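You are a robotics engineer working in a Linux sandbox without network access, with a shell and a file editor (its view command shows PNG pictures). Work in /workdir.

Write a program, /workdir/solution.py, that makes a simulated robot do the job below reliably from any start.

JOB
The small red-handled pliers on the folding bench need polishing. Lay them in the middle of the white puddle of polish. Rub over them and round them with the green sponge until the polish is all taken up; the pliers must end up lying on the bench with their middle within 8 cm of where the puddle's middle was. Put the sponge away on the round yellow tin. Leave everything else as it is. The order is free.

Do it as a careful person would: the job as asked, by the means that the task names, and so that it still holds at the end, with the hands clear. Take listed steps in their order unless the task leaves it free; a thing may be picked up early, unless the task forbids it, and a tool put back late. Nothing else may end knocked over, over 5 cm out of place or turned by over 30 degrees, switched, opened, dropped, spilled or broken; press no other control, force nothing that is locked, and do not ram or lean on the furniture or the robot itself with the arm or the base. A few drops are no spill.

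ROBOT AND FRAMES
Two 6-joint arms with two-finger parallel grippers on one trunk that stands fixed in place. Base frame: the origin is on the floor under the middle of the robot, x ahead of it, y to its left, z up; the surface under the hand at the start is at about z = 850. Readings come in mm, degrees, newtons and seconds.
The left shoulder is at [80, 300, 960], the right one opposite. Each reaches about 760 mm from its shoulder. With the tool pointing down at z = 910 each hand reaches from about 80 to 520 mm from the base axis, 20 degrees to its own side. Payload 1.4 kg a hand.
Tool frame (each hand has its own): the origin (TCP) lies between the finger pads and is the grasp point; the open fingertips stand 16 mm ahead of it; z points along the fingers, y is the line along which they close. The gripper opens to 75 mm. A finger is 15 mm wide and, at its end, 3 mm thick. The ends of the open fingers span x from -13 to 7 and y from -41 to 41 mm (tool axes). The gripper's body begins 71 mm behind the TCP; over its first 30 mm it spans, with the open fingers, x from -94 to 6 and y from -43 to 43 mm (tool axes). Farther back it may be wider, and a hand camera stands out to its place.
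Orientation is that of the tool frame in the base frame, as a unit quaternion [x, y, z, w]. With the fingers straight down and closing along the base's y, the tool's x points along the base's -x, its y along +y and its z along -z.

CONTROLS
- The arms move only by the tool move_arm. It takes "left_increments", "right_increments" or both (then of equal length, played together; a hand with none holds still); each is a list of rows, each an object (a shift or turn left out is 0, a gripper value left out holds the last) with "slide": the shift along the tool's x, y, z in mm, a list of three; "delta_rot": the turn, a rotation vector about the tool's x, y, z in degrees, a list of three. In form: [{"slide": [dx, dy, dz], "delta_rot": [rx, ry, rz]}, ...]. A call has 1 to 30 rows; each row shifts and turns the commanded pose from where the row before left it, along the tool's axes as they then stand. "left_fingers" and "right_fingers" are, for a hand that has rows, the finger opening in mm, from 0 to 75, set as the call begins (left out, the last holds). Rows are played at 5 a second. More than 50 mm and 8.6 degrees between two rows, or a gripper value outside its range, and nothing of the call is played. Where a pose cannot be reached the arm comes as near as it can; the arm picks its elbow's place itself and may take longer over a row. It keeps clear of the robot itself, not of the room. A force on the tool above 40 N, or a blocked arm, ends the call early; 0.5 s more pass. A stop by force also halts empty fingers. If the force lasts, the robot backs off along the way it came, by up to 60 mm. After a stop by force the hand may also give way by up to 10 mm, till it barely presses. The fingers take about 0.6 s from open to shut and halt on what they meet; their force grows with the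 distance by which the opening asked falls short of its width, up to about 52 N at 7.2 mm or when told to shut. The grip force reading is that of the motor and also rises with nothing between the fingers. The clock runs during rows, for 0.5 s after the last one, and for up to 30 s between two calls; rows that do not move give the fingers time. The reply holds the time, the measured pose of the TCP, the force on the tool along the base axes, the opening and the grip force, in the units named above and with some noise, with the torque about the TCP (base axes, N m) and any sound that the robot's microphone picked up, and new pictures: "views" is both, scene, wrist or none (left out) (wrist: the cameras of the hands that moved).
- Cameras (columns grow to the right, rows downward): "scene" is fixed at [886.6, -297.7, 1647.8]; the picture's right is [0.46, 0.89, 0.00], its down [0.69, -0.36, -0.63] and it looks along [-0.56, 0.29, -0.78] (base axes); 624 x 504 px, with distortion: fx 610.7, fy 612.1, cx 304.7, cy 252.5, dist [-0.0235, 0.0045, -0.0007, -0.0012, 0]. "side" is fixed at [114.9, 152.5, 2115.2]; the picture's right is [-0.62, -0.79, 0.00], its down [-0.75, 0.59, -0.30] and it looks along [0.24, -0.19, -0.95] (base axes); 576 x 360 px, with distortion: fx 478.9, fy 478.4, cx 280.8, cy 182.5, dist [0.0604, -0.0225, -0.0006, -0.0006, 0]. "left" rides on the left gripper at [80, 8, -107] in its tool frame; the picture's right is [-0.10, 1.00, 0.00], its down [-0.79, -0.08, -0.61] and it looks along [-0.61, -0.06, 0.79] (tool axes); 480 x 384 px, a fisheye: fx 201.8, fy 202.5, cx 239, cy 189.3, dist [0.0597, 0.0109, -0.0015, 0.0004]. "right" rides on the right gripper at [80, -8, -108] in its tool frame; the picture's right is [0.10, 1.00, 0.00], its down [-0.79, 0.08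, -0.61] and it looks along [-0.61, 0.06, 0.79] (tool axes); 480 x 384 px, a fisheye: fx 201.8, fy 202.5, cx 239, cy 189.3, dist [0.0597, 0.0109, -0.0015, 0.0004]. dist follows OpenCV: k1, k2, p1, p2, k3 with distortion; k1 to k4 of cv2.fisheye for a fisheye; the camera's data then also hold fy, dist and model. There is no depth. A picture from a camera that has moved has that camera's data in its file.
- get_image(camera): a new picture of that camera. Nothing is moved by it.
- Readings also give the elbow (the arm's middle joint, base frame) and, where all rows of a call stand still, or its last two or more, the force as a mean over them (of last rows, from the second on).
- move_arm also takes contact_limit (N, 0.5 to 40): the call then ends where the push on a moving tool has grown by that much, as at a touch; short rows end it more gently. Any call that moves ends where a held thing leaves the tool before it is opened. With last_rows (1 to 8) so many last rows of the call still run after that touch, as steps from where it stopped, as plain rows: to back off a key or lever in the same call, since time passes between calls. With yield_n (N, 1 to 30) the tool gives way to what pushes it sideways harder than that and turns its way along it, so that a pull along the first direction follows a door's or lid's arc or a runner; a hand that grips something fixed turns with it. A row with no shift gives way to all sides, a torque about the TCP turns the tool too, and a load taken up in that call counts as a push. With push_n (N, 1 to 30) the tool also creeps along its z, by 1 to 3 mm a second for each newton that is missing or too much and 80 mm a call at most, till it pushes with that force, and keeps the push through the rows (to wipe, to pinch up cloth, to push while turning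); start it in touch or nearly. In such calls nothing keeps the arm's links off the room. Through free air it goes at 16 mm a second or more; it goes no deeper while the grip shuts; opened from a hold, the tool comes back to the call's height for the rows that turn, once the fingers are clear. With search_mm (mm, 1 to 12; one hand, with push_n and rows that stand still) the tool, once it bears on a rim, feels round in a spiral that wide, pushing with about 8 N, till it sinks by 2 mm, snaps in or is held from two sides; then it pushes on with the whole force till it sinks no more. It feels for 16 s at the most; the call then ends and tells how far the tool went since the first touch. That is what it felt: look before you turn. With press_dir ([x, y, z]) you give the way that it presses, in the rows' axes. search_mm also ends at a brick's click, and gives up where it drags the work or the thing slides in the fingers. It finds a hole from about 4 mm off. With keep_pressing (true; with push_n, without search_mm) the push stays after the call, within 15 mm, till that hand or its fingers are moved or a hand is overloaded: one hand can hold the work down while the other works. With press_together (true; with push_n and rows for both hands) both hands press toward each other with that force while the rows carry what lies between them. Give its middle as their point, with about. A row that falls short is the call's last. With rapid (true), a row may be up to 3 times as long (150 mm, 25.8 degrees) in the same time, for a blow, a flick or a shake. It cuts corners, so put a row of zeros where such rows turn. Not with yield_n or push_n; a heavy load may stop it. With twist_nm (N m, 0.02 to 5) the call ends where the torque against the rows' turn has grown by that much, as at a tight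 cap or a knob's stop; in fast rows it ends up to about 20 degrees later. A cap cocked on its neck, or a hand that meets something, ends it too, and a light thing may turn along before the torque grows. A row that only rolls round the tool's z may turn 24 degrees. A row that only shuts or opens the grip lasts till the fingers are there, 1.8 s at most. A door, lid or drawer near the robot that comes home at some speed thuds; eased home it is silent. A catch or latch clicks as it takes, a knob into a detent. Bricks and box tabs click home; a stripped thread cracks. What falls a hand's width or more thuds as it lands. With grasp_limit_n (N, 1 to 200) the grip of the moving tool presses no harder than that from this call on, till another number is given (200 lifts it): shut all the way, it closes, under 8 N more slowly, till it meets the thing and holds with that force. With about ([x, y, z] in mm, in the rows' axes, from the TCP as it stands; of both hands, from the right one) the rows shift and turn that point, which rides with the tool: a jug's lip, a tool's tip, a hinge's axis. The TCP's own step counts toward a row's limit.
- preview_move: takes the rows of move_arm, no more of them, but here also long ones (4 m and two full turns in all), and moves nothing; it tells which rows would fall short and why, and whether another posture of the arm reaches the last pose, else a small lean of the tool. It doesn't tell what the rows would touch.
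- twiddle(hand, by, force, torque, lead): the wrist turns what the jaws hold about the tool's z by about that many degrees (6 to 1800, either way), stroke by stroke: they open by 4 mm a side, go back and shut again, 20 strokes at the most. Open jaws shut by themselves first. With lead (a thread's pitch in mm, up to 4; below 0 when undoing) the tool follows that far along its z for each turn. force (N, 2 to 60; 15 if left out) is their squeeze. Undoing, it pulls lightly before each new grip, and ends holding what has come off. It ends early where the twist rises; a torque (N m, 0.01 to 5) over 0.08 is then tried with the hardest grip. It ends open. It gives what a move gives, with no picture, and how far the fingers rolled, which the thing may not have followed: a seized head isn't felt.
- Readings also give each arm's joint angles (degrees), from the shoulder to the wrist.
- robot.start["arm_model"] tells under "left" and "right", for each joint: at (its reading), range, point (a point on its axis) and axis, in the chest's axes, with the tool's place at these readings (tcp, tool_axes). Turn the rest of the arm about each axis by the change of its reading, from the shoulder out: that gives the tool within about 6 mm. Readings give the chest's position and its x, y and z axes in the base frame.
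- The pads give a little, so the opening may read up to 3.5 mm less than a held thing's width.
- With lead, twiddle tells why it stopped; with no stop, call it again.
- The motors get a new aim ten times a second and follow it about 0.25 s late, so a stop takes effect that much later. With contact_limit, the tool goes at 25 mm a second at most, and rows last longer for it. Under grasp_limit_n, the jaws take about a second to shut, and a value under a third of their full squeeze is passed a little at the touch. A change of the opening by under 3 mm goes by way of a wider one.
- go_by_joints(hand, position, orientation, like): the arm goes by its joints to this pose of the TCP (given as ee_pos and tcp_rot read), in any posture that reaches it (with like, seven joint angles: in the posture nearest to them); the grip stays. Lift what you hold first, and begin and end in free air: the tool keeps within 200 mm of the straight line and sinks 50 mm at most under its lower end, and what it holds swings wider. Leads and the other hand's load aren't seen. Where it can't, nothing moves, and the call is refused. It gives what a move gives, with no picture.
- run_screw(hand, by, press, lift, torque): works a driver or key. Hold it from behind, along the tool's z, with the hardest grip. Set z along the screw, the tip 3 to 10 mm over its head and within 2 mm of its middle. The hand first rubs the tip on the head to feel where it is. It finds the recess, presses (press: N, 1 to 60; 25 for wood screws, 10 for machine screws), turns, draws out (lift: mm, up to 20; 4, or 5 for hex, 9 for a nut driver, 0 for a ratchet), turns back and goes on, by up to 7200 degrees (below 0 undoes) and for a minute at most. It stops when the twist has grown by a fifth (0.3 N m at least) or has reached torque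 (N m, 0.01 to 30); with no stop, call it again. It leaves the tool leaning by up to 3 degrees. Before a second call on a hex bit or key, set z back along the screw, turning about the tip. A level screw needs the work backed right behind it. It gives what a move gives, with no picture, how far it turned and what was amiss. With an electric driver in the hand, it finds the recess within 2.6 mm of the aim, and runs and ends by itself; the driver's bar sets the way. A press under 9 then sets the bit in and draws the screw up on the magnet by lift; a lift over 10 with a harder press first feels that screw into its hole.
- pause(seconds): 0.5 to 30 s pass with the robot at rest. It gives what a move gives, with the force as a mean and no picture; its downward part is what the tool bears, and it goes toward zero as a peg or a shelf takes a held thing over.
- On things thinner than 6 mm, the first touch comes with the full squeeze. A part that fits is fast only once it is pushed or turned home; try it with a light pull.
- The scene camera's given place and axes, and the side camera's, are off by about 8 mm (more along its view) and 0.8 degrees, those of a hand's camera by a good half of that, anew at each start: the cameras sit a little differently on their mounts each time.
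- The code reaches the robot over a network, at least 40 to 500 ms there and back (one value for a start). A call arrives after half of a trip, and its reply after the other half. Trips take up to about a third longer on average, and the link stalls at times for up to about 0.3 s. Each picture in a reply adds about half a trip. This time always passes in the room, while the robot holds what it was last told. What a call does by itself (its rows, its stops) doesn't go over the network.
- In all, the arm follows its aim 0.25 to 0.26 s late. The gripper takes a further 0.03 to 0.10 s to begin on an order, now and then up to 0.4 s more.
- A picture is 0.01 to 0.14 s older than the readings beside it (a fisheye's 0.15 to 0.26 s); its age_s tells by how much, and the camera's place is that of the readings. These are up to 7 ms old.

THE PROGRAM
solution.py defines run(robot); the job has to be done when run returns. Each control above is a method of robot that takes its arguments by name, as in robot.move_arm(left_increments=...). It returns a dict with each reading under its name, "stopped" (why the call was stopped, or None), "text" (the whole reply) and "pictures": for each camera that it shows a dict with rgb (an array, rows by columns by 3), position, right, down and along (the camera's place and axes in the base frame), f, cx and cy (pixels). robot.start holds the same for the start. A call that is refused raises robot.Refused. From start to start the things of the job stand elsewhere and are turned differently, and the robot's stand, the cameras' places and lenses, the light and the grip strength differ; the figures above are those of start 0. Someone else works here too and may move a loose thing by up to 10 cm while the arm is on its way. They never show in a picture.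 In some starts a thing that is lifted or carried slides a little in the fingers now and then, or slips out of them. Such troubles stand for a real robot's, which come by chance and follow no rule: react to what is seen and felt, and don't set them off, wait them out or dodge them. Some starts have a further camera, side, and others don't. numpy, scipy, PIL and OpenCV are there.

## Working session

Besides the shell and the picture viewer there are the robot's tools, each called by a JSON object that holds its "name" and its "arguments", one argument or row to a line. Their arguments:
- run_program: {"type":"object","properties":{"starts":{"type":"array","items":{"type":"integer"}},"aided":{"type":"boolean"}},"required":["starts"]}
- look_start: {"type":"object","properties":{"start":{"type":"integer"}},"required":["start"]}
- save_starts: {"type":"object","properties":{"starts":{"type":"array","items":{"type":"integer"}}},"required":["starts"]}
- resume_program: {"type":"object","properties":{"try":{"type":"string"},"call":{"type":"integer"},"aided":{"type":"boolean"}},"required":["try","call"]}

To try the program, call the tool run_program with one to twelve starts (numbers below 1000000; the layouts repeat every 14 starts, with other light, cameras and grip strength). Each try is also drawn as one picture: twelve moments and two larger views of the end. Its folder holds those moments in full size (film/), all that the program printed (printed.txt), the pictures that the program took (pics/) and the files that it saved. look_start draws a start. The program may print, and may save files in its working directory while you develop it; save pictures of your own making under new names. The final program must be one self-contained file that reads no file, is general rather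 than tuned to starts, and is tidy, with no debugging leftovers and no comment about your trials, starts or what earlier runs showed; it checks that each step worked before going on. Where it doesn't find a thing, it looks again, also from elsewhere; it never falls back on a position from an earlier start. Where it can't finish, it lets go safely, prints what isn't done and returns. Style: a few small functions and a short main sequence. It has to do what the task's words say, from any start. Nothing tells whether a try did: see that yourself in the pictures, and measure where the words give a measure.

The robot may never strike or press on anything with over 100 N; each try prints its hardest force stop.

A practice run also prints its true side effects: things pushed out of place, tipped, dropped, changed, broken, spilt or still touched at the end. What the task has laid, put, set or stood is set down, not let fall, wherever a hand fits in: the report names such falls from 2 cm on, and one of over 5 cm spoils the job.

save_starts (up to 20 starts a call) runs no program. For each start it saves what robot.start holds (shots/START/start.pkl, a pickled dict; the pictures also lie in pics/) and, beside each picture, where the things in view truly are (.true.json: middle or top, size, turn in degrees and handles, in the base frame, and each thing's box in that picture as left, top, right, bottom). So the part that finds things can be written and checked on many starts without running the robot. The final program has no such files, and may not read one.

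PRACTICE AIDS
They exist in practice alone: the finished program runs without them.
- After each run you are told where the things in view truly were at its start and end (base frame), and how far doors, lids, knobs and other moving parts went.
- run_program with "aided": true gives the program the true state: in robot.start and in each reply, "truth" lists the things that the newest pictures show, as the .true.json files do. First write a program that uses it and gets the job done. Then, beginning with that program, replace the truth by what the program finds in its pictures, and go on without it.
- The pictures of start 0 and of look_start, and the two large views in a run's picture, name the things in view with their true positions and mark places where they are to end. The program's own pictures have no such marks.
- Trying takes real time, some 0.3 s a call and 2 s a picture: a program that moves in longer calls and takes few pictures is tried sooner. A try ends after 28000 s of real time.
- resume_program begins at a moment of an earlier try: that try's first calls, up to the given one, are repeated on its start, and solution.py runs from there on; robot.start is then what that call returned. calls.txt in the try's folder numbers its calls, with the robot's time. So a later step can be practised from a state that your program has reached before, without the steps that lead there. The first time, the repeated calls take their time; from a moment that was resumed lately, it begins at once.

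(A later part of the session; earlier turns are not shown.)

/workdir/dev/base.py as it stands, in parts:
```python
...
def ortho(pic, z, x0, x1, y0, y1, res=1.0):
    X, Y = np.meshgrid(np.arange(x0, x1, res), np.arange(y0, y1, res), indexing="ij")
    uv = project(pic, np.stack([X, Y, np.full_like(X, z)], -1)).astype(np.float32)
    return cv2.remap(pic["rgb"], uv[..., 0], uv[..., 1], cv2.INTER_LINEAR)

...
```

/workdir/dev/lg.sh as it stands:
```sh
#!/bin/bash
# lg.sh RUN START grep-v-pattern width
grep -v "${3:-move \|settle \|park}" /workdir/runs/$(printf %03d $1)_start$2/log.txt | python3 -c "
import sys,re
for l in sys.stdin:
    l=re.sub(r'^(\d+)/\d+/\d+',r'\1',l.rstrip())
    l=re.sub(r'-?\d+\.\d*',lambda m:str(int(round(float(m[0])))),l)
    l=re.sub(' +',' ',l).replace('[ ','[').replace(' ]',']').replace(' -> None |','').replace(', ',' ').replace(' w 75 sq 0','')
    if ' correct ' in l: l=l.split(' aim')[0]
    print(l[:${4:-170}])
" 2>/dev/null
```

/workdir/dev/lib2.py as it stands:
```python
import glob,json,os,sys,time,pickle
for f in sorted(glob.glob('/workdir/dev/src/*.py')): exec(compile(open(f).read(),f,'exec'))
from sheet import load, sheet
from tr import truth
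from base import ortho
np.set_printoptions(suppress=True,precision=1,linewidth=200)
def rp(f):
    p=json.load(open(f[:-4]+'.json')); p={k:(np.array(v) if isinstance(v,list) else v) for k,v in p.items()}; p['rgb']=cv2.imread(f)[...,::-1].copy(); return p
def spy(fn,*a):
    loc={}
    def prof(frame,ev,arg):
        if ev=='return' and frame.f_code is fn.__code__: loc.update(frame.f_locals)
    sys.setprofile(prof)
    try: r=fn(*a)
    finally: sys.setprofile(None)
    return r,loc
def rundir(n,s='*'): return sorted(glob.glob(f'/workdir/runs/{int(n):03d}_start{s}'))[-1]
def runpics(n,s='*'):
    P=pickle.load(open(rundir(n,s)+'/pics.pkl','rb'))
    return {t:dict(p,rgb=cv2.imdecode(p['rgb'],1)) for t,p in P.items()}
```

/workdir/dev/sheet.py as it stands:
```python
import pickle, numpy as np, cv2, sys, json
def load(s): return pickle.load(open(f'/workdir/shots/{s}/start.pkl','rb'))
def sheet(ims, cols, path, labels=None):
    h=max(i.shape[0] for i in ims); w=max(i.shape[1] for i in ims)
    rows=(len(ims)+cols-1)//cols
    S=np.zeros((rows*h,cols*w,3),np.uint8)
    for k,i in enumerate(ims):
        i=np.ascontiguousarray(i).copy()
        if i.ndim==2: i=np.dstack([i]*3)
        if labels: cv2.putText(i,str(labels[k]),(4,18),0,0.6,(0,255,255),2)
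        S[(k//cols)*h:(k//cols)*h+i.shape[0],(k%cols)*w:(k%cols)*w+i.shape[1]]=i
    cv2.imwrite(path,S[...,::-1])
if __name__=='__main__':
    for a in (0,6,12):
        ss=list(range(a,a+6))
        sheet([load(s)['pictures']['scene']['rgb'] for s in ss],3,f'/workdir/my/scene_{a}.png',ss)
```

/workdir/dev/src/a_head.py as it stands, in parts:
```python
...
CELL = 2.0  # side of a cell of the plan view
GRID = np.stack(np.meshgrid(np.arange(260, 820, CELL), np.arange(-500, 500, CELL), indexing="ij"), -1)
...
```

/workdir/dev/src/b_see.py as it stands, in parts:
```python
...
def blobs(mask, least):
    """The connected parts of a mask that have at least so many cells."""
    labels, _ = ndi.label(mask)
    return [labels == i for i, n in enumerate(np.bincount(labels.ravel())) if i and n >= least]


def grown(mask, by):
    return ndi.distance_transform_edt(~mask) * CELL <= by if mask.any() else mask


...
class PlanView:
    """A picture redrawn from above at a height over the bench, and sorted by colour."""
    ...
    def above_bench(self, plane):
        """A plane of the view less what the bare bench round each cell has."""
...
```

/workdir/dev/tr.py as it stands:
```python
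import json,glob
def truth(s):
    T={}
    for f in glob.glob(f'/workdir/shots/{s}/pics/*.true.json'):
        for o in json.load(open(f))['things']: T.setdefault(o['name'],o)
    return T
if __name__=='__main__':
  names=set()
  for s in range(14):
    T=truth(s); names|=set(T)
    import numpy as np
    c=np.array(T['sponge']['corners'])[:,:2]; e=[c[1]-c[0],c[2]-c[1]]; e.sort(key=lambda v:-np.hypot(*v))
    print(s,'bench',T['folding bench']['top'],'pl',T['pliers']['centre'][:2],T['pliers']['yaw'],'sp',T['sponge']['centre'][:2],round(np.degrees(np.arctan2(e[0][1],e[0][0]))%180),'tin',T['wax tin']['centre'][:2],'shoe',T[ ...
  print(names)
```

{"name": "run_program", "arguments": {
  "starts": [100,101,102,103,104,105,106,107,108,109,110,111]
}}

```text
start 100: the program ran to its end; ended at 339 s after 170 calls; force stops 0; side effects: none; picture: runs/021_start100/film.png
truly, at the start (base frame, mm): pliers middle [525.0, -188.0, 858.0], turned 39.0 degrees; folding bench top [688.0, -250.0, 850.0], turned -90.0 degrees; sponge middle [381.0, 97.0, 866.0]; wax tin middle [613.0, 244.0, 859.0], turned -37.0 degrees; shoe middle [508.0, 431.0, 887.0], turned -90.0 degrees; shoe middle [508.0, 549.0, 887.0], turned -90.0 degrees; shoe dryer dial middle [738.0, 305.0, 914.0], turned to 0.0 degrees (shut 0.0, open 90.0); ironing pad middle [578.0, -650.0, 854.0], turned -90.0 degrees; tea towel middle [578.0, -653.0, 859.0], its own corners [[429.0, -456.0, 859.0], [429.0, -818.0, 862.0], [709.0, -837.0, 860.0], [708.0, -476.0, 865.0]], 100% lying open
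truly, at the end (base frame, mm): pliers middle [528.0, 15.0, 858.0], turned -2.0 degrees; folding bench top [688.0, -250.0, 850.0], turned -90.0 degrees; sponge middle [618.0, 241.0, 884.0]; wax tin middle [613.0, 244.0, 859.0], turned -37.0 degrees; shoe middle [508.0, 431.0, 887.0], turned -90.0 degrees; shoe middle [508.0, 549.0, 887.0], turned -90.0 degrees
truly, parts that move: shoe dryer dial turns from 0 (shut) to 90 (open) degrees: 0 at the start, 0 to 0 on the way, 0 at the end; shoe dryer lid turns from 0 (shut) to 100 (open) degrees: -0 at the start, -0 to -0 on the way, -0 at the end
Trouble: the right hand does not find the pliers.

start 101: the program ran to its end; ended at 338 s after 184 calls; force stops 0; side effects: none; picture: runs/021_start101/film.png
truly, at the start (base frame, mm): pliers middle [428.0, -176.0, 858.0], turned -18.0 degrees; folding bench top [688.0, -300.0, 850.0], turned -90.0 degrees; sponge middle [433.0, 175.0, 866.0]; wax tin middle [613.0, 130.0, 859.0], turned 59.0 degrees; shoe middle [508.0, 381.0, 887.0], turned -90.0 degrees; shoe middle [508.0, 499.0, 887.0], turned -90.0 degrees; shoe dryer dial middle [738.0, 255.0, 914.0], turned to 0.0 degrees (shut 0.0, open 90.0); ironing pad middle [578.0, -700.0, 854.0], turned -90.0 degrees; tea towel middle [578.0, -703.0, 859.0], its own corners [[429.0, -506.0, 859.0], [429.0, -868.0, 862.0], [709.0, -887.0, 860.0], [708.0, -526.0, 865.0]], 100% lying open
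truly, at the end (base frame, mm): pliers middle [528.0, -30.0, 858.0], turned -17.0 degrees; folding bench top [688.0, -300.0, 850.0], turned -90.0 degrees; sponge middle [610.0, 130.0, 884.0]; wax tin middle [613.0, 130.0, 859.0], turned 59.0 degrees; shoe middle [508.0, 381.0, 887.0], turned -90.0 degrees; shoe middle [508.0, 499.0, 887.0], turned -90.0 degrees
truly, parts that move: shoe dryer dial turns from 0 (shut) to 90 (open) degrees: 0 at the start, 0 to 0 on the way, 0 at the end; shoe dryer lid turns from 0 (shut) to 100 (open) degrees: -0 at the start, -0 to -0 on the way, -0 at the end
Trouble: the right hand does not find the pliers.

start 102: the program ran to its end; ended at 393 s after 200 calls; force stops 0; side effects: none; picture: runs/021_start102/film.png
truly, at the start (base frame, mm): pliers middle [504.0, -169.0, 858.0], turned -20.0 degrees; folding bench top [688.0, -300.0, 850.0], turned -90.0 degrees; sponge middle [389.0, 161.0, 866.0]; wax tin middle [569.0, 119.0, 859.0], turned 100.0 degrees; shoe middle [508.0, 381.0, 887.0], turned -90.0 degrees; shoe middle [508.0, 499.0, 887.0], turned -90.0 degrees; shoe dryer dial middle [738.0, 255.0, 914.0], turned to 0.0 degrees (shut 0.0, open 90.0); ironing pad middle [578.0, -700.0, 854.0], turned -90.0 degrees; tea towel middle [578.0, -703.0, 859.0], its own corners [[429.0, -506.0, 859.0], [429.0, -868.0, 862.0], [709.0, -887.0, 860.0], [708.0, -526.0, 865.0]], 100% lying open
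truly, at the end (base frame, mm): pliers middle [537.0, -32.0, 858.0], turned -28.0 degrees; folding bench top [688.0, -300.0, 850.0], turned -90.0 degrees; sponge middle [566.0, 120.0, 884.0]; wax tin middle [569.0, 119.0, 859.0], turned 100.0 degrees; shoe middle [508.0, 381.0, 887.0], turned -90.0 degrees; shoe middle [508.0, 499.0, 887.0], turned -90.0 degrees
truly, parts that move: shoe dryer dial turns from 0 (shut) to 90 (open) degrees: 0 at the start, 0 to 0 on the way, 0 at the end
Trouble: the right hand does not find the pliers.

start 103: the program ran to its end; ended at 444 s after 175 calls; force stops 0; side effects: none; picture: runs/021_start103/film.png
truly, at the start (base frame, mm): pliers middle [425.0, -103.0, 858.0], turned -100.0 degrees; folding bench top [688.0, -300.0, 850.0], turned -90.0 degrees; sponge middle [431.0, 83.0, 866.0]; wax tin middle [515.0, 200.0, 859.0], turned 6.0 degrees; shoe middle [508.0, 381.0, 887.0], turned -90.0 degrees; shoe middle [508.0, 499.0, 887.0], turned -90.0 degrees; shoe dryer dial middle [738.0, 255.0, 914.0], turned to 0.0 degrees (shut 0.0, open 90.0); ironing pad middle [578.0, -700.0, 854.0], turned -90.0 degrees; tea towel middle [578.0, -703.0, 859.0], its own corners [[429.0, -506.0, 859.0], [429.0, -868.0, 862.0], [709.0, -887.0, 860.0], [708.0, -526.0, 865.0]], 100% lying open
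truly, at the end (base frame, mm): pliers middle [535.0, -13.0, 858.0], turned 163.0 degrees; folding bench top [688.0, -300.0, 850.0], turned -90.0 degrees; sponge middle [526.0, 194.0, 884.0]; wax tin middle [515.0, 200.0, 859.0], turned 6.0 degrees; shoe middle [508.0, 381.0, 887.0], turned -90.0 degrees; shoe middle [508.0, 499.0, 887.0], turned -90.0 degrees
truly, parts that move: shoe dryer dial turns from 0 (shut) to 90 (open) degrees: 0 at the start, 0 to 0 on the way, 0 at the end; shoe dryer lid turns from 0 (shut) to 100 (open) degrees: -0 at the start, -0 to -0 on the way, -0 at the end

start 104: the program ran to its end; ended at 407 s after 207 calls; force stops 0; side effects: none; picture: runs/021_start104/film.png
truly, at the start (base frame, mm): pliers middle [446.0, -265.0, 858.0], turned -167.0 degrees; folding bench top [688.0, -250.0, 850.0], turned -90.0 degrees; sponge middle [395.0, 20.0, 866.0]; wax tin middle [545.0, 241.0, 859.0], turned 117.0 degrees; shoe middle [508.0, 431.0, 887.0], turned -90.0 degrees; shoe middle [508.0, 549.0, 887.0], turned -90.0 degrees; shoe dryer dial middle [738.0, 305.0, 914.0], turned to 0.0 degrees (shut 0.0, open 90.0); ironing pad middle [578.0, -650.0, 854.0], turned -90.0 degrees; tea towel middle [578.0, -653.0, 859.0], its own corners [[429.0, -456.0, 859.0], [429.0, -818.0, 862.0], [709.0, -837.0, 860.0], [708.0, -476.0, 865.0]], 100% lying open
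truly, at the end (base frame, mm): pliers middle [522.0, 4.0, 858.0], turned 172.0 degrees; folding bench top [688.0, -250.0, 850.0], turned -90.0 degrees; sponge middle [552.0, 239.0, 884.0]; wax tin middle [545.0, 241.0, 859.0], turned 117.0 degrees; shoe middle [508.0, 431.0, 887.0], turned -90.0 degrees; shoe middle [508.0, 549.0, 887.0], turned -90.0 degrees
truly, parts that move: shoe dryer dial turns from 0 (shut) to 90 (open) degrees: 0 at the start, 0 to 0 on the way, 0 at the end; shoe dryer lid turns from 0 (shut) to 100 (open) degrees: -0 at the start, -0 to -0 on the way, -0 at the end
Trouble: someone has moved the pliers.

start 105: the program ran to its end; ended at 336 s after 178 calls; force stops 0; side effects: none; picture: runs/021_start105/film.png
truly, at the start (base frame, mm): pliers middle [433.0, -94.0, 858.0], turned 2.0 degrees; folding bench top [688.0, -250.0, 850.0], turned -90.0 degrees; sponge middle [483.0, 139.0, 866.0]; wax tin middle [684.0, 131.0, 859.0], turned 46.0 degrees; shoe middle [508.0, 431.0, 887.0], turned -90.0 degrees; shoe middle [508.0, 549.0, 887.0], turned -90.0 degrees; shoe dryer dial middle [738.0, 305.0, 914.0], turned to 0.0 degrees (shut 0.0, open 90.0); ironing pad middle [578.0, -650.0, 854.0], turned -90.0 degrees; tea towel middle [578.0, -653.0, 859.0], its own corners [[429.0, -456.0, 859.0], [429.0, -818.0, 862.0], [709.0, -837.0, 860.0], [708.0, -476.0, 865.0]], 100% lying open
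truly, at the end (base frame, mm): pliers middle [519.0, -11.0, 858.0], turned 3.0 degrees; folding bench top [688.0, -250.0, 850.0], turned -90.0 degrees; sponge middle [683.0, 133.0, 884.0]; wax tin middle [684.0, 131.0, 859.0], turned 46.0 degrees; shoe middle [508.0, 431.0, 887.0], turned -90.0 degrees; shoe middle [508.0, 549.0, 887.0], turned -90.0 degrees
truly, parts that move: shoe dryer dial turns from 0 (shut) to 90 (open) degrees: 0 at the start, 0 to 0 on the way, 0 at the end; shoe dryer lid turns from 0 (shut) to 100 (open) degrees: -0 at the start, -0 to -0 on the way, -0 at the end

start 106: the program ran to its end; ended at 1284 s after 565 calls; force stops 3, the hardest at 40 N; side effects: damp shoe was pushed out of place; wax tin was pushed out of place; picture: runs/021_start106/film.png
truly, at the start (base frame, mm): pliers middle [494.0, -184.0, 858.0], turned 92.0 degrees; folding bench top [738.0, -250.0, 850.0], turned -90.0 degrees; sponge middle [436.0, 196.0, 866.0]; wax tin middle [570.0, 276.0, 859.0], turned 26.0 degrees; shoe middle [558.0, 431.0, 887.0], turned -90.0 degrees; shoe middle [558.0, 549.0, 887.0], turned -90.0 degrees; shoe dryer dial middle [788.0, 305.0, 914.0], turned to 0.0 degrees (shut 0.0, open 90.0); ironing pad middle [628.0, -650.0, 854.0], turned -90.0 degrees; tea towel middle [628.0, -653.0, 859.0], its own corners [[479.0, -456.0, 859.0], [479.0, -818.0, 862.0], [759.0, -837.0, 860.0], [758.0, -476.0, 865.0]], 100% lying open
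truly, at the end (base frame, mm): pliers middle [449.0, 554.0, 858.0], turned -65.0 degrees; folding bench top [738.0, -250.0, 850.0], turned -90.0 degrees; sponge middle [634.0, 202.0, 884.0]; wax tin middle [616.0, 204.0, 859.0], turned 2.0 degrees; shoe middle [625.0, 360.0, 887.0], turned -34.0 degrees; shoe middle [569.0, 585.0, 887.0], turned -111.0 degrees
truly, parts that move: shoe dryer dial turns from 0 (shut) to 90 (open) degrees: 0 at the start, 0 to 0 on the way, 0 at the end; shoe dryer lid turns from 0 (shut) to 100 (open) degrees: -0 at the start, -0 to -0 on the way, -0 at the end
Trouble: the pliers slipped out of the left hand.
Trouble: the pliers slipped out of the left hand.
Trouble: the left hand does not find the pliers.
Trouble: the left hand does not find the pliers.
Trouble: the fingers did not close on the whole width of the pliers.
Trouble: the pliers cannot be seen.
Trouble: the pliers cannot be seen.
Trouble: the pliers cannot be seen.
Trouble: the pliers cannot be seen.
Trouble: the pliers cannot be seen.
Trouble: the pliers cannot be seen.
Trouble: the pliers cannot be seen.
Not done: rubbing over the pliers.
Trouble: the pliers cannot be seen.
Trouble: the pliers cannot be seen.
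Trouble: the pliers cannot be seen.
Trouble: the pliers cannot be seen.
Trouble: the pliers cannot be seen.
Trouble: the pliers cannot be seen.
Trouble: the pliers cannot be seen.
Not done: rubbing round the pliers.
Trouble: the pliers cannot be seen.
Trouble: the pliers cannot be seen.
Trouble: the pliers cannot be seen.
Trouble: the pliers cannot be seen.
Trouble: the pliers cannot be seen.
Trouble: the pliers cannot be seen.
Trouble: the pliers cannot be seen.
Not done: taking up all the polish.
Trouble: the pliers cannot be seen.
Trouble: the pliers cannot be seen.
Trouble: the pliers cannot be seen.
Trouble: the pliers cannot be seen.
Trouble: the pliers cannot be seen.
Trouble: the pliers cannot be seen.
Trouble: the pliers cannot be seen.
Not done: leaving the pliers where the puddle was.

start 107: the program ran to its end; ended at 440 s after 216 calls; force stops 0; side effects: none; picture: runs/021_start107/film.png
truly, at the start (base frame, mm): pliers middle [548.0, -188.0, 858.0], turned -116.0 degrees; folding bench top [688.0, -200.0, 850.0], turned -90.0 degrees; sponge middle [507.0, 209.0, 866.0]; wax tin middle [561.0, 339.0, 859.0], turned 59.0 degrees; shoe middle [508.0, 481.0, 887.0], turned -90.0 degrees; shoe middle [508.0, 599.0, 887.0], turned -90.0 degrees; shoe dryer dial middle [738.0, 355.0, 914.0], turned to 0.0 degrees (shut 0.0, open 90.0); ironing pad middle [578.0, -600.0, 854.0], turned -90.0 degrees; tea towel middle [578.0, -603.0, 859.0], its own corners [[429.0, -406.0, 859.0], [429.0, -768.0, 862.0], [709.0, -787.0, 860.0], [708.0, -426.0, 865.0]], 100% lying open
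truly, at the end (base frame, mm): pliers middle [526.0, 33.0, 858.0], turned -172.0 degrees; folding bench top [688.0, -200.0, 850.0], turned -90.0 degrees; sponge middle [561.0, 338.0, 884.0]; wax tin middle [561.0, 339.0, 859.0], turned 59.0 degrees; shoe middle [508.0, 481.0, 887.0], turned -90.0 degrees; shoe middle [508.0, 599.0, 887.0], turned -90.0 degrees; ironing pad middle [578.0, -600.0, 854.0], turned -90.0 degrees; tea towel middle [578.0, -603.0, 859.0], its own corners [[429.0, -406.0, 859.0], [429.0, -768.0, 862.0], [709.0, -787.0, 860.0], [708.0, -426.0, 865.0]], 100% lying open
truly, parts that move: shoe dryer dial turns from 0 (shut) to 90 (open) degrees: 0 at the start, 0 to 0 on the way, 0 at the end; shoe dryer lid turns from 0 (shut) to 100 (open) degrees: -0 at the start, -0 to -0 on the way, -0 at the end
Trouble: the pliers slipped out of the right hand.
Trouble: the pliers slipped out of the right hand.

start 108: the program ran to its end; ended at 441 s after 187 calls; force stops 0; side effects: none; picture: runs/021_start108/film.png
truly, at the start (base frame, mm): pliers middle [403.0, -222.0, 858.0], turned -166.0 degrees; folding bench top [688.0, -300.0, 850.0], turned -90.0 degrees; sponge middle [409.0, 110.0, 866.0]; wax tin middle [682.0, 118.0, 859.0], turned -103.0 degrees; shoe middle [508.0, 381.0, 887.0], turned -90.0 degrees; shoe middle [508.0, 499.0, 887.0], turned -90.0 degrees; shoe dryer dial middle [738.0, 255.0, 914.0], turned to 0.0 degrees (shut 0.0, open 90.0); ironing pad middle [578.0, -700.0, 854.0], turned -90.0 degrees; tea towel middle [578.0, -703.0, 859.0], its own corners [[429.0, -506.0, 859.0], [429.0, -868.0, 862.0], [709.0, -887.0, 860.0], [708.0, -526.0, 865.0]], 100% lying open
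truly, at the end (base frame, mm): pliers middle [540.0, -12.0, 858.0], turned 157.0 degrees; folding bench top [688.0, -300.0, 850.0], turned -90.0 degrees; sponge middle [682.0, 122.0, 884.0]; wax tin middle [682.0, 118.0, 859.0], turned -103.0 degrees; shoe middle [508.0, 381.0, 887.0], turned -90.0 degrees; shoe middle [508.0, 499.0, 887.0], turned -90.0 degrees
truly, parts that move: shoe dryer dial turns from 0 (shut) to 90 (open) degrees: 0 at the start, 0 to 0 on the way, 0 at the end; shoe dryer lid turns from 0 (shut) to 100 (open) degrees: -0 at the start, -0 to -0 on the way, -0 at the end

start 109: the program ran to its end; ended at 379 s after 162 calls; force stops 0; side effects: none; picture: runs/021_start109/film.png
truly, at the start (base frame, mm): pliers middle [585.0, -230.0, 858.0], turned 91.0 degrees; folding bench top [688.0, -250.0, 850.0], turned -90.0 degrees; sponge middle [462.0, 255.0, 866.0]; wax tin middle [636.0, 168.0, 859.0], turned 155.0 degrees; shoe middle [508.0, 431.0, 887.0], turned -90.0 degrees; shoe middle [508.0, 549.0, 887.0], turned -90.0 degrees; shoe dryer dial middle [738.0, 305.0, 914.0], turned to 0.0 degrees (shut 0.0, open 90.0); ironing pad middle [578.0, -650.0, 854.0], turned -90.0 degrees; tea towel middle [578.0, -653.0, 859.0], its own corners [[429.0, -456.0, 859.0], [429.0, -818.0, 862.0], [709.0, -837.0, 860.0], [708.0, -476.0, 865.0]], 100% lying open
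truly, at the end (base frame, mm): pliers middle [527.0, 27.0, 858.0], turned -5.0 degrees; folding bench top [688.0, -250.0, 850.0], turned -90.0 degrees; sponge middle [644.0, 163.0, 884.0]; wax tin middle [636.0, 168.0, 859.0], turned 155.0 degrees; shoe middle [508.0, 431.0, 887.0], turned -90.0 degrees; shoe middle [508.0, 549.0, 887.0], turned -90.0 degrees
truly, parts that move: shoe dryer dial turns from 0 (shut) to 90 (open) degrees: 0 at the start, 0 to 0 on the way, 0 at the end; shoe dryer lid turns from 0 (shut) to 100 (open) degrees: -0 at the start, -0 to -0 on the way, -0 at the end

start 110: the program ran to its end; ended at 354 s after 177 calls; force stops 0; side effects: none; picture: runs/021_start110/film.png
truly, at the start (base frame, mm): pliers middle [409.0, -93.0, 858.0], turned -79.0 degrees; folding bench top [688.0, -250.0, 850.0], turned -90.0 degrees; sponge middle [396.0, 189.0, 866.0]; wax tin middle [638.0, 195.0, 859.0], turned -8.0 degrees; shoe middle [508.0, 431.0, 887.0], turned -90.0 degrees; shoe middle [508.0, 549.0, 887.0], turned -90.0 degrees; shoe dryer dial middle [738.0, 305.0, 914.0], turned to 0.0 degrees (shut 0.0, open 90.0); ironing pad middle [578.0, -650.0, 854.0], turned -90.0 degrees; tea towel middle [578.0, -653.0, 859.0], its own corners [[429.0, -456.0, 859.0], [429.0, -818.0, 862.0], [709.0, -837.0, 860.0], [708.0, -476.0, 865.0]], 100% lying open
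truly, at the end (base frame, mm): pliers middle [523.0, 17.0, 858.0], turned -7.0 degrees; folding bench top [688.0, -250.0, 850.0], turned -90.0 degrees; sponge middle [643.0, 188.0, 884.0]; wax tin middle [638.0, 195.0, 859.0], turned -8.0 degrees; shoe middle [508.0, 431.0, 887.0], turned -90.0 degrees; shoe middle [508.0, 549.0, 887.0], turned -90.0 degrees
truly, parts that move: shoe dryer dial turns from 0 (shut) to 90 (open) degrees: 0 at the start, 0 to 0 on the way, 0 at the end; shoe dryer lid turns from 0 (shut) to 100 (open) degrees: -0 at the start, -0 to -0 on the way, -0 at the end
Trouble: the right hand does not find the pliers.

start 111: the program ran to its end; ended at 371 s after 167 calls; force stops 0; side effects: none; picture: runs/021_start111/film.png
truly, at the start (base frame, mm): pliers middle [532.0, -227.0, 858.0], turned 36.0 degrees; folding bench top [688.0, -300.0, 850.0], turned -90.0 degrees; sponge middle [424.0, 138.0, 866.0]; wax tin middle [688.0, 138.0, 859.0], turned -31.0 degrees; shoe middle [508.0, 381.0, 887.0], turned -90.0 degrees; shoe middle [508.0, 499.0, 887.0], turned -90.0 degrees; shoe dryer dial middle [738.0, 255.0, 914.0], turned to 0.0 degrees (shut 0.0, open 90.0); ironing pad middle [578.0, -700.0, 854.0], turned -90.0 degrees; tea towel middle [578.0, -703.0, 859.0], its own corners [[429.0, -506.0, 859.0], [429.0, -868.0, 862.0], [709.0, -887.0, 860.0], [708.0, -526.0, 865.0]], 100% lying open
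truly, at the end (base frame, mm): pliers middle [536.0, -18.0, 858.0], turned -19.0 degrees; folding bench top [688.0, -300.0, 850.0], turned -90.0 degrees; sponge middle [694.0, 133.0, 884.0]; wax tin middle [688.0, 138.0, 859.0], turned -31.0 degrees; shoe middle [508.0, 381.0, 887.0], turned -90.0 degrees; shoe middle [508.0, 499.0, 887.0], turned -90.0 degrees
truly, parts that move: shoe dryer dial turns from 0 (shut) to 90 (open) degrees: 0 at the start, 0 to 0 on the way, 0 at the end; shoe dryer lid turns from 0 (shut) to 100 (open) degrees: -0 at the start, -0 to -0 on the way, -0 at the end
Trouble: the right hand does not find the pliers.
```

```bash
cd /workdir/dev; ./lg.sh 21 106 "move \|settle \|park" 190 | head -150
```

```text
0 survey
4 find_puddle <3_scene> -> [441 428 850]
4 find_puddle <4_side> -> [575 -15 850]
4 find_tin <3_scene> -> [560 268 868]
4 find_tin <4_side> -> [576 268 868]
5 find_puddle <5_scene> -> [440 428 850]
6 find_tin <6_scene> -> [560 268 868]
7 find_pliers <7_scene> -> ([470 -209 858],92,1)
8 find_sponge <8_scene> -> ([418 185 866],-39,rot[0 0 0])
8 choose_way
8 lay_in_puddle
8 lay_pliers 99
9 find_pliers <9_scene> -> ([470 -209 858],92,1)
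9 plan_pliers [470 -209 858] 92 1 [440 428 850] 99 -> (left,(10,7,180,45,8),99)
9 take_pliers left (10,7,180,45,8) [470 -209 858] 92 1
9 look_closely left [470 -219 935 272 45 8] 8 pliers
13 look left -> <13_left> | aim [448 -191 935 -88 45 8] lag [0 3 11] F [0 1 1] cam [0 0 0]
13 find_pliers <13_left> -> ([485 -197 866],90,0)
13 look_closely -> ([485 -197 866],90,0)
13 correct left [-15 -12 -8]
13 look_closely left [470 -219 907 270 45 8] 8 pliers
15 look left -> <15_left> | aim [449 -194 907 -90 45 8] lag [-2 -2 6] F [-5 5 -2] cam [0 0 0]
15 find_pliers <15_left> -> ([473 -205 858],90,0)
15 look_closely -> ([473 -205 858],90,0)
15 correct left [-3 -4 -1]
19 touch_down left [470 -219 865] aim [460 -206 850 -90 45 8] lag [-3 0 20] F [-5 5 3]
20 fingers left 0 aim [460 -206 850 -90 45 8] lag [1 -3 19] w 49 sq 36 F [4 -3 5]
21 !! text (call 21): stopped in row 11 (left hand): the held thing left the tool; the commanded pose is now the measured one
21 !! move: the pliers slipped out of the left hand
21 stand_back
21 retire left
21 let_go left
22 fingers left 75 aim [446 -190 905 -90 44 7] lag [0 0 0] F [8 -8 1]
24 retire right
25 lay_in_puddle
25 lay_pliers 99
26 find_pliers <26_scene> -> ([448 -193 858],93,2)
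26 plan_pliers [448 -193 858] 93 2 [440 428 850] 99 -> (left,(10,7,180,45,8),279)
26 take_pliers left (10,7,180,45,8) [448 -193 858] 93 2
26 look_closely left [449 -203 935 273 45 8] 8 pliers
29 look left -> <29_left> | aim [441 -194 935 -87 45 8] lag [1 2 7] F [-5 5 -1] cam [0 0 0]
29 find_pliers <29_left> -> ([448 -193 858],90,0)
29 look_closely -> ([448 -193 858],90,0)
29 correct left [1 0 -1]
29 look_closely left [449 -203 907 270 45 8] 8 pliers
31 look left -> <31_left> | aim [446 -200 907 -90 45 8] lag [1 0 6] F [-6 8 -1] cam [0 0 0]
31 find_pliers <31_left> -> ([449 -192 857],90,0)
31 look_closely -> ([449 -192 857],90,0)
31 correct left [-1 -1 1]
36 touch_down left [448 -203 865] aim [449 -203 852 -90 45 8] lag [-3 0 17] w 75 sq 1 F [6 -4 7]
37 fingers left 0 aim [449 -203 852 -90 45 8] lag [-1 -2 17] w 51 sq 36 F [-4 4 4]
38 !! text (call 38): stopped in row 11 (left hand): the held thing left the tool; the commanded pose is now the measured one
38 !! move: the pliers slipped out of the left hand
38 stand_back
38 retire left
38 let_go left
39 fingers left 75 aim [446 -200 910 -90 45 8] lag [-1 1 -10] F [4 -4 0]
41 retire right
42 lay_in_puddle
42 lay_pliers 99
43 find_pliers <43_scene> -> ([448 -187 858],94,1)
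43 plan_pliers [448 -187 858] 94 1 [440 428 850] 99 -> (left,(10,7,180,45,4),279)
43 take_pliers left (10,7,180,45,4) [448 -187 858] 94 1
43 look_closely left [448 -197 935 274 45 4] 8 pliers
46 look left -> <46_left> | aim [439 -186 935 -86 45 4] lag [0 3 5] F [-2 3 1] cam [0 0 0]
46 find_pliers <46_left> -> ([446 -190 859],92,0)
46 look_closely -> ([446 -190 859],92,0)
46 correct left [1 3 -1]
46 look_closely left [448 -197 907 272 45 4] 8 pliers
48 look left -> <48_left> | aim [442 -190 907 -88 45 4] lag [0 4 1] F [-6 6 -1] cam [0 0 0]
48 find_pliers <48_left> -> ([448 -188 856],92,0)
48 look_closely -> ([448 -188 856],92,0)
48 correct left [0 1 2]
52 touch_down left [448 -197 865] aim [448 -199 851 -88 45 4] lag [0 2 17] F [7 -5 7]
53 fingers left 0 aim [448 -199 851 -88 45 4] lag [-3 1 16] w 52 sq 36 F [6 -2 6]
58 touch_down left [439 438 866] aim [442 446 843 99 45 4] lag [-7 2 49] w 52 sq 36 F [-4 -6 18]
58 let_go left
59 fingers left 75 aim [442 446 843 99 45 4] lag [-6 11 44] w 74 sq 0 F [-5 -3 14]
62 find_pliers <62_scene> -> None
63 find_pliers <63_side> -> ([430 457 858],-86,0)
63 plan_pliers [430 457 858] -86 0 [440 428 850] 99 -> (left,(25,7,180,20,0),279)
63 take_pliers left (25,7,180,20,0) [430 457 858] -86 0
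63 look_closely left [428 482 935 94 20 0] 8 pliers
66 look left -> <66_left> | aim [428 482 935 94 20 0] lag [1 -1 1] F [3 0 1] cam [-4 1 0]
66 find_pliers <66_left> -> ([430 445 859],-81,0)
66 look_closely -> ([430 445 859],-81,0)
66 correct left [0 12 -1]
66 look_closely left [426 482 907 99 20 0] 8 pliers
68 look left -> <68_left> | aim [426 482 907 99 20 0] lag [1 3 0] F [3 2 2] cam [-4 1 0]
68 find_pliers <68_left> -> None
70 look left -> <70_left> | aim [426 482 965 99 15 0] lag [1 0 1] F [-6 -4 -3] cam [-4 1 0]
70 find_pliers <70_left> -> None
70 !! look_closely: the left hand does not find the pliers
70 stand_back
70 retire left
71 retire right
71 lay_in_puddle
71 lay_pliers 99
72 find_pliers <72_scene> -> None
73 find_pliers <73_side> -> ([430 458 858],-85,0)
73 plan_pliers [430 458 858] -85 0 [440 428 850] 99 -> (left,(25,7,180,20,0),279)
73 take_pliers left (25,7,180,20,0) [430 458 858] -85 0
73 look_closely left [428 483 935 95 20 0] 8 pliers
76 look left -> <76_left> | aim [428 483 935 95 20 0] lag [2 -2 -2] F [3 1 2] cam [-4 1 0]
76 find_pliers <76_left> -> None
78 look left -> <78_left> | aim [428 483 965 95 15 0] lag [1 -1 1] F [-3 -1 -2] cam [-4 1 0]
78 find_pliers <78_left> -> ([431 457 853],-80,0)
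78 look_closely -> ([431 457 853],-80,0)
78 correct left [-1 1 5]
78 look_closely left [426 483 907 100 20 0] 8 pliers
80 look left -> <80_left> | aim [426 483 907 100 20 0] lag [-1 2 -3] F [3 2 0] cam [-4 1 0]
80 find_pliers <80_left> -> None
82 look left -> <82_left> | aim [426 483 965 100 15 0] lag [2 0 3] F [-5 -2 -1] cam [-4 1 0]
82 find_pliers <82_left> -> None
82 !! look_closely: the left hand does not find the pliers
82 stand_back
82 retire left
83 retire right
83 lay_in_puddle
83 lay_pliers 99
84 find_pliers <84_scene> -> None
85 find_pliers <85_side> -> ([430 458 858],-85,0)
85 plan_pliers [430 458 858] -85 0 [440 428 850] 99 -> (left,(25,7,180,20,0),279)
85 take_pliers left (25,7,180,20,0) [430 458 858] -85 0
85 look_closely left [428 483 935 95 20 0] 8 pliers
88 look left -> <88_left> | aim [428 483 935 95 20 0] lag [1 -1 3] F [1 1 2] cam [-4 1 -1]
88 find_pliers <88_left> -> None
90 look left -> <90_left> | aim [428 483 965 95 15 0] lag [0 -1 2] F [-4 -3 -2] cam [-4 1 0]
90 find_pliers <90_left> -> ([429 460 852],-80,0)
90 look_closely -> ([429 460 852],-80,0)
90 correct left [0 -2 6]
90 look_closely left [425 483 907 100 20 0] 8 pliers
92 look left -> <92_left> | aim [425 483 907 100 20 0] lag [1 1 -1] F [3 2 0] cam [-4 1 0]
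92 find_pliers <92_left> -> None
94 look left -> <94_left> | aim [425 483 965 100 15 0] lag [1 0 4] F [-4 -3 -1] cam [-4 1 0]
94 find_pliers <94_left> -> ([429 458 857],-80,0)
94 look_closely -> ([429 458 857],-80,0)
94 correct left [1 1 1]
97 touch_down left [425 483 865] aim [424 480 852 100 20 0] lag [4 8 21] F [3 0 9]
98 fingers left 0 aim [424 480 852 100 20 0] lag [0 8 19] w 13 sq 32 F [-3 -2 7]
98 !! take_pliers: the fingers did not close on the whole width of the pliers
98 stand_back
98 retire left
98 let_go left
99 fingers left 75 aim [424 480 852 100 20 0] lag [-15 6 23] w 75 sq 1 F [0 0 3]
101 retire right
101 lay_in_puddle
101 lay_pliers 99
102 find_pliers <102_scene> -> ([403 435 858],-88,1)
102 plan_pliers [403 435 858] -88 1 [440 428 850] 99 -> (left,(25,7,180,20,0),279)
```

View /workdir/runs/021_start106/film.png

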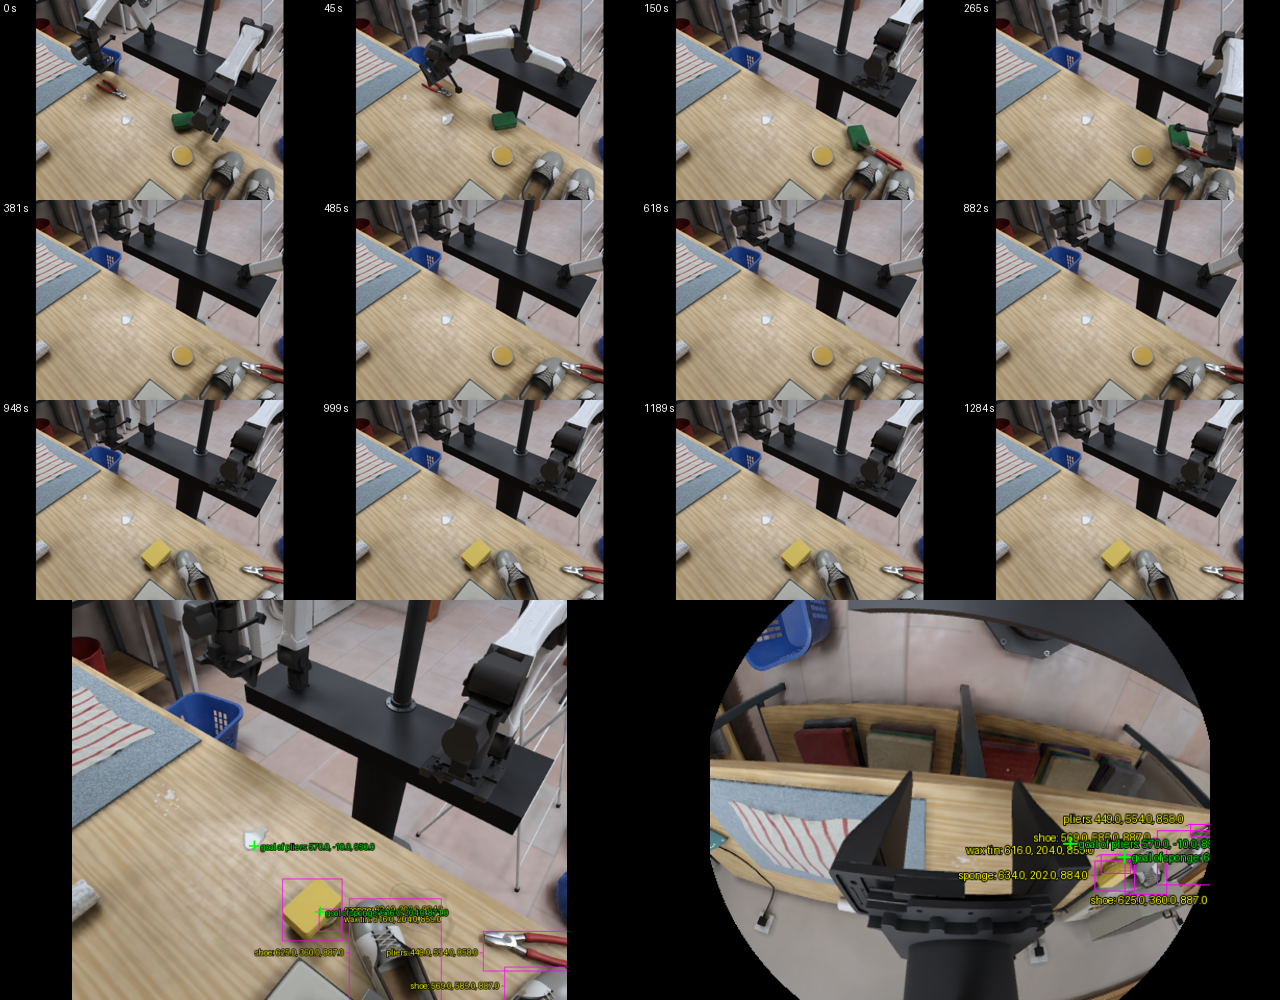

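```bash
cd /workdir/dev; cat > t_pud.py <<'EOF'
from lib2 import *
def cands(pic):
    view = PlanView(pic)
    pale, light = view.above_bench(view.pale), view.above_bench(view.light)
    out=[]
    for level in (0.12, 0.18, 0.26, 0.36):
        white = ndi.binary_opening(view.seen & (pale > level) & (light > -0.35), iterations=3)
        for blob in blobs(white, 900 / CELL ** 2):
            th=ndi.distance_transform_edt(blob).max() * CELL
            if blob.sum() > 6000 / CELL ** 2: continue
            ring = grown(blob, 10) & ~grown(blob, 4)
            wide = grown(blob, 50) & ~grown(blob, 6)
            score = np.percentile(pale[blob], 30) - np.percentile(pale[ring], 70) - 0.5 * light[blob].std()
            out.append((level,*GRID[blob].mean(0),blob.sum()*4,th,score,view.wood[ring].mean(),np.percentile(light[ring], 20),view.wood[wide].mean(),np.median(light[blob]),light[blob].std()))
    return np.array(out)
if __name__=='__main__':
    P=runpics(21,106)
    np.set_printoptions(precision=2)
    for t in ('3_scene','4_side'): print(cands(P[t]))
    im=ortho(P['3_scene'],850,300,760,-300,500,1)
    sheet([im,P['3_scene']['rgb']],2,'/workdir/my/a.png',['o','p'])
EOF
python3 t_pud.py
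```

```text
[[   0.12  395.1   182.5  3716.     26.68    0.03    0.05   -0.75    0.5    -0.21    0.07]
 [   0.12  453.93  420.1  3904.     22.      0.08    0.8    -0.27    0.79   -0.07    0.13]
 [   0.12  460.4  -152.94 1404.     15.23    0.14    0.87   -0.75    0.89    0.05    0.21]
 [   0.12  557.07  -23.61 2132.     22.36    0.1     1.      0.      1.      0.04    0.1 ]
 [   0.12  719.31  244.09 1488.     16.      0.12    1.     -0.22    0.74    0.03    0.09]
 [   0.18  395.17  182.67 3696.     26.68    0.03    0.04   -0.75    0.5    -0.21    0.07]
 [   0.18  440.69  427.55 2532.     18.97    0.13    0.87   -0.05    0.84   -0.1     0.07]
 [   0.18  460.93 -153.67 1280.     14.      0.14    0.86   -0.76    0.89    0.06    0.21]
 [   0.18  558.14  -23.43 1660.     18.87    0.09    1.     -0.04    1.      0.12    0.09]
 [   0.18  717.54  241.6  1148.     14.14    0.07    1.     -0.21    0.78    0.03    0.09]
 [   0.26  395.17  182.67 3696.     26.68    0.03    0.04   -0.75    0.5    -0.21    0.07]
 [   0.26  436.37  427.36 1460.     14.56    0.08    0.88   -0.1     0.85   -0.09    0.06]
 [   0.26  460.84 -154.43 1052.     12.      0.13    0.83   -0.77    0.89    0.08    0.22]
 [   0.36  395.73  183.28 3604.     26.68    0.02    0.02   -0.73    0.5    -0.21    0.07]]
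[[   0.12  446.52 -392.55 4520.     26.     -0.03    0.55   -0.24    0.57   -0.22    0.05]
 [   0.12  468.99  438.61 2260.     18.11   -0.04    0.59   -0.13    0.66   -0.01    0.14]
 [   0.12  487.32 -135.68 1324.     14.      0.12    0.91   -0.34    0.91    0.18    0.25]
 [   0.12  574.81  -15.23 2116.     22.36    0.24    1.     -0.03    1.      0.11    0.06]
 [   0.12  631.98  405.67 2608.     16.      0.11    0.88   -0.46    0.72    0.15    0.19]
 [   0.12  657.36  469.37 1440.     16.97    0.07    0.36   -0.49    0.55    0.25    0.21]
 [   0.18  447.87 -391.19 4252.     26.     -0.03    0.53   -0.24    0.56   -0.22    0.03]
 [   0.18  487.68 -135.96 1288.     14.      0.12    0.91   -0.35    0.91    0.19    0.25]
 [   0.18  574.72  -15.17 1900.     21.26    0.25    1.     -0.04    1.      0.11    0.04]
 [   0.18  636.24  406.14 2000.     16.      0.1     0.89   -0.42    0.75    0.18    0.17]
 [   0.18  662.15  468.51 1092.     14.14    0.08    0.39   -0.5     0.54    0.24    0.2 ]
 [   0.26  447.87 -391.19 4252.     26.     -0.03    0.53   -0.24    0.56   -0.22    0.03]
 [   0.26  488.56 -135.59 1120.     12.      0.13    0.9    -0.38    0.91    0.22    0.24]
 [   0.26  575.01  -15.56 1576.     18.97    0.25    1.     -0.06    1.      0.11    0.02]
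 [   0.36  449.19 -389.88 3988.     25.06   -0.02    0.51   -0.24    0.56   -0.22    0.03]]
```

View /workdir/my/a.png

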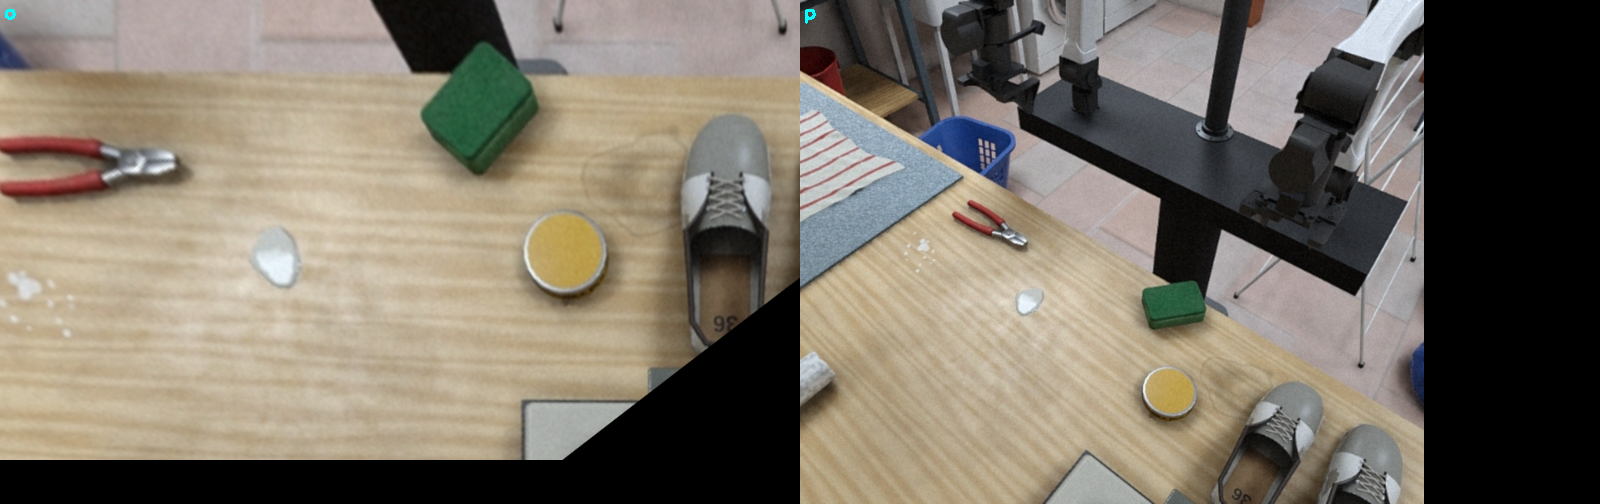

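{"name": "save_starts", "arguments": {
  "starts": [1000,1001,1002,1003,1004,1005,1006,1007,1008,1009,1010,1011,1012,1013,1014,1015,1016,1017,1018,1019]
}}

```text
shots/1000: start.pkl, pics/000_scene.true.json, pics/000_right.true.json, pics/000_left.true.json, pics/000_side.true.json
shots/1001: start.pkl, pics/000_scene.true.json, pics/000_right.true.json, pics/000_left.true.json, pics/000_side.true.json
shots/1002: start.pkl, pics/000_scene.true.json, pics/000_right.true.json, pics/000_left.true.json, pics/000_side.true.json
shots/1003: start.pkl, pics/000_scene.true.json, pics/000_right.true.json, pics/000_left.true.json, pics/000_side.true.json
shots/1004: start.pkl, pics/000_scene.true.json, pics/000_right.true.json, pics/000_left.true.json, pics/000_side.true.json
shots/1005: start.pkl, pics/000_scene.true.json, pics/000_right.true.json, pics/000_left.true.json, pics/000_side.true.json
shots/1006: start.pkl, pics/000_scene.true.json, pics/000_right.true.json, pics/000_left.true.json, pics/000_side.true.json
shots/1007: start.pkl, pics/000_scene.true.json, pics/000_right.true.json, pics/000_left.true.json, pics/000_side.true.json
shots/1008: start.pkl, pics/000_scene.true.json, pics/000_right.true.json, pics/000_left.true.json, pics/000_side.true.json
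shots/1009: start.pkl, pics/000_scene.true.json, pics/000_right.true.json, pics/000_left.true.json, pics/000_side.true.json
shots/1010: start.pkl, pics/000_scene.true.json, pics/000_right.true.json, pics/000_left.true.json, pics/000_side.true.json
shots/1011: start.pkl, pics/000_scene.true.json, pics/000_right.true.json, pics/000_left.true.json, pics/000_side.true.json
shots/1012: start.pkl, pics/000_scene.true.json, pics/000_right.true.json, pics/000_left.true.json, pics/000_side.true.json
shots/1013: start.pkl, pics/000_scene.true.json, pics/000_right.true.json, pics/000_left.true.json, pics/000_side.true.json
shots/1014: start.pkl, pics/000_scene.true.json, pics/000_right.true.json, pics/000_left.true.json, pics/000_side.true.json
shots/1015: start.pkl, pics/000_scene.true.json, pics/000_right.true.json, pics/000_left.true.json, pics/000_side.true.json
shots/1016: start.pkl, pics/000_scene.true.json, pics/000_right.true.json, pics/000_left.true.json, pics/000_side.true.json
shots/1017: start.pkl, pics/000_scene.true.json, pics/000_right.true.json, pics/000_left.true.json, pics/000_side.true.json
shots/1018: start.pkl, pics/000_scene.true.json, pics/000_right.true.json, pics/000_left.true.json, pics/000_side.true.json
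shots/1019: start.pkl, pics/000_scene.true.json, pics/000_right.true.json, pics/000_left.true.json, pics/000_side.true.json
```

```bash
cd /workdir/dev; cat t_see.py; cat sheet.py | head -30; cat tr.py; nproc; df -h /workdir | tail -1
```

```text
from lib2 import *
E={k:[] for k in ('pl','sp','tin','pu')}; PU={}
t0=time.time()
for s in range(int(sys.argv[1]),int(sys.argv[2])):
    T=truth(s); P=load(s)['pictures']
    for c in ('scene','side'):
        if c not in P: continue
        pic=P[c]
        r,l=spy(find_pliers,pic); sc=-l['misfit'](l['best']) if l['best'] is not None else 0
        if r is None: print(s,c,'no pliers',round(sc,2))
        else:
            e=apart(r[0],T['pliers']['centre']); a=wrap(r[1]-T['pliers']['yaw']); E['pl'].append([e,a,r[2],100*sc])
            if e>35 or abs(a)>8 or r[2]>6: print(s,c,'pliers',E['pl'][-1])
        r,l=spy(find_solid,pic,(is_green,is_yellow),sponge_shape(),16)
        if r is None: print(s,c,'no sponge')
        else:
            e=apart(r[0],T['sponge']['centre']); E['sp'].append([e,l['best']])
            if e>35: print(s,c,'sponge',e)
        r,l=spy(find_tin,pic); sc=l['score']; far=apart(GRID,T['wax tin']['centre'])>60
        if r is None: print(s,c,'no tin',sc.max())
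        else:
            e=apart(r,T['wax tin']['centre']); E['tin'].append([e,100*sc.max(),100*sc[far].max()])
            if e>35: print(s,c,'tin',e)
        r,l=spy(find_puddle,pic)
        if r is None: print(s,c,'no puddle')
        else: PU.setdefault(s%14,[]).append((s,c,r)); E['pu'].append([100*l['best']])
for k,v in E.items(): print(k,len(v),np.percentile(v,[0,5,50,95,100],axis=0).T.round(1).tolist())
for k,v in sorted(PU.items()):
    m=np.median([r for s,c,r in v],0); print(k,m,[(s,c,r) for s,c,r in v if apart(r,m)>35])
print(time.time()-t0)
import pickle, numpy as np, cv2, sys, json
def load(s): return pickle.load(open(f'/workdir/shots/{s}/start.pkl','rb'))
def sheet(ims, cols, path, labels=None):
    h=max(i.shape[0] for i in ims); w=max(i.shape[1] for i in ims)
    rows=(len(ims)+cols-1)//cols
    S=np.zeros((rows*h,cols*w,3),np.uint8)
    for k,i in enumerate(ims):
        i=np.ascontiguousarray(i).copy()
        if i.ndim==2: i=np.dstack([i]*3)
        if labels: cv2.putText(i,str(labels[k]),(4,18),0,0.6,(0,255,255),2)
        S[(k//cols)*h:(k//cols)*h+i.shape[0],(k%cols)*w:(k%cols)*w+i.shape[1]]=i
    cv2.imwrite(path,S[...,::-1])
if __name__=='__main__':
    for a in (0,6,12):
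        ss=list(range(a,a+6))
        sheet([load(s)['pictures']['scene']['rgb'] for s in ss],3,f'/workdir/my/scene_{a}.png',ss)
import json,glob
def truth(s):
    T={}
    for f in glob.glob(f'/workdir/shots/{s}/pics/*.true.json'):
        for o in json.load(open(f))['things']: T.setdefault(o['name'],o)
    return T
if __name__=='__main__':
  names=set()
  for s in range(14):
    T=truth(s); names|=set(T)
    import numpy as np
    c=np.array(T['sponge']['corners'])[:,:2]; e=[c[1]-c[0],c[2]-c[1]]; e.sort(key=lambda v:-np.hypot(*v))
    print(s,'bench',T['folding bench']['top'],'pl',T['pliers']['centre'][:2],T['pliers']['yaw'],'sp',T['sponge']['centre'][:2],round(np.degrees(np.arctan2(e[0][1],e[0][0]))%180),'tin',T['wax tin']['centre'][:2],'shoe',T['shoe']['centre'][:2])
  print(names)
2
/dev/vda        252G  4.6G   77G   6% /
```

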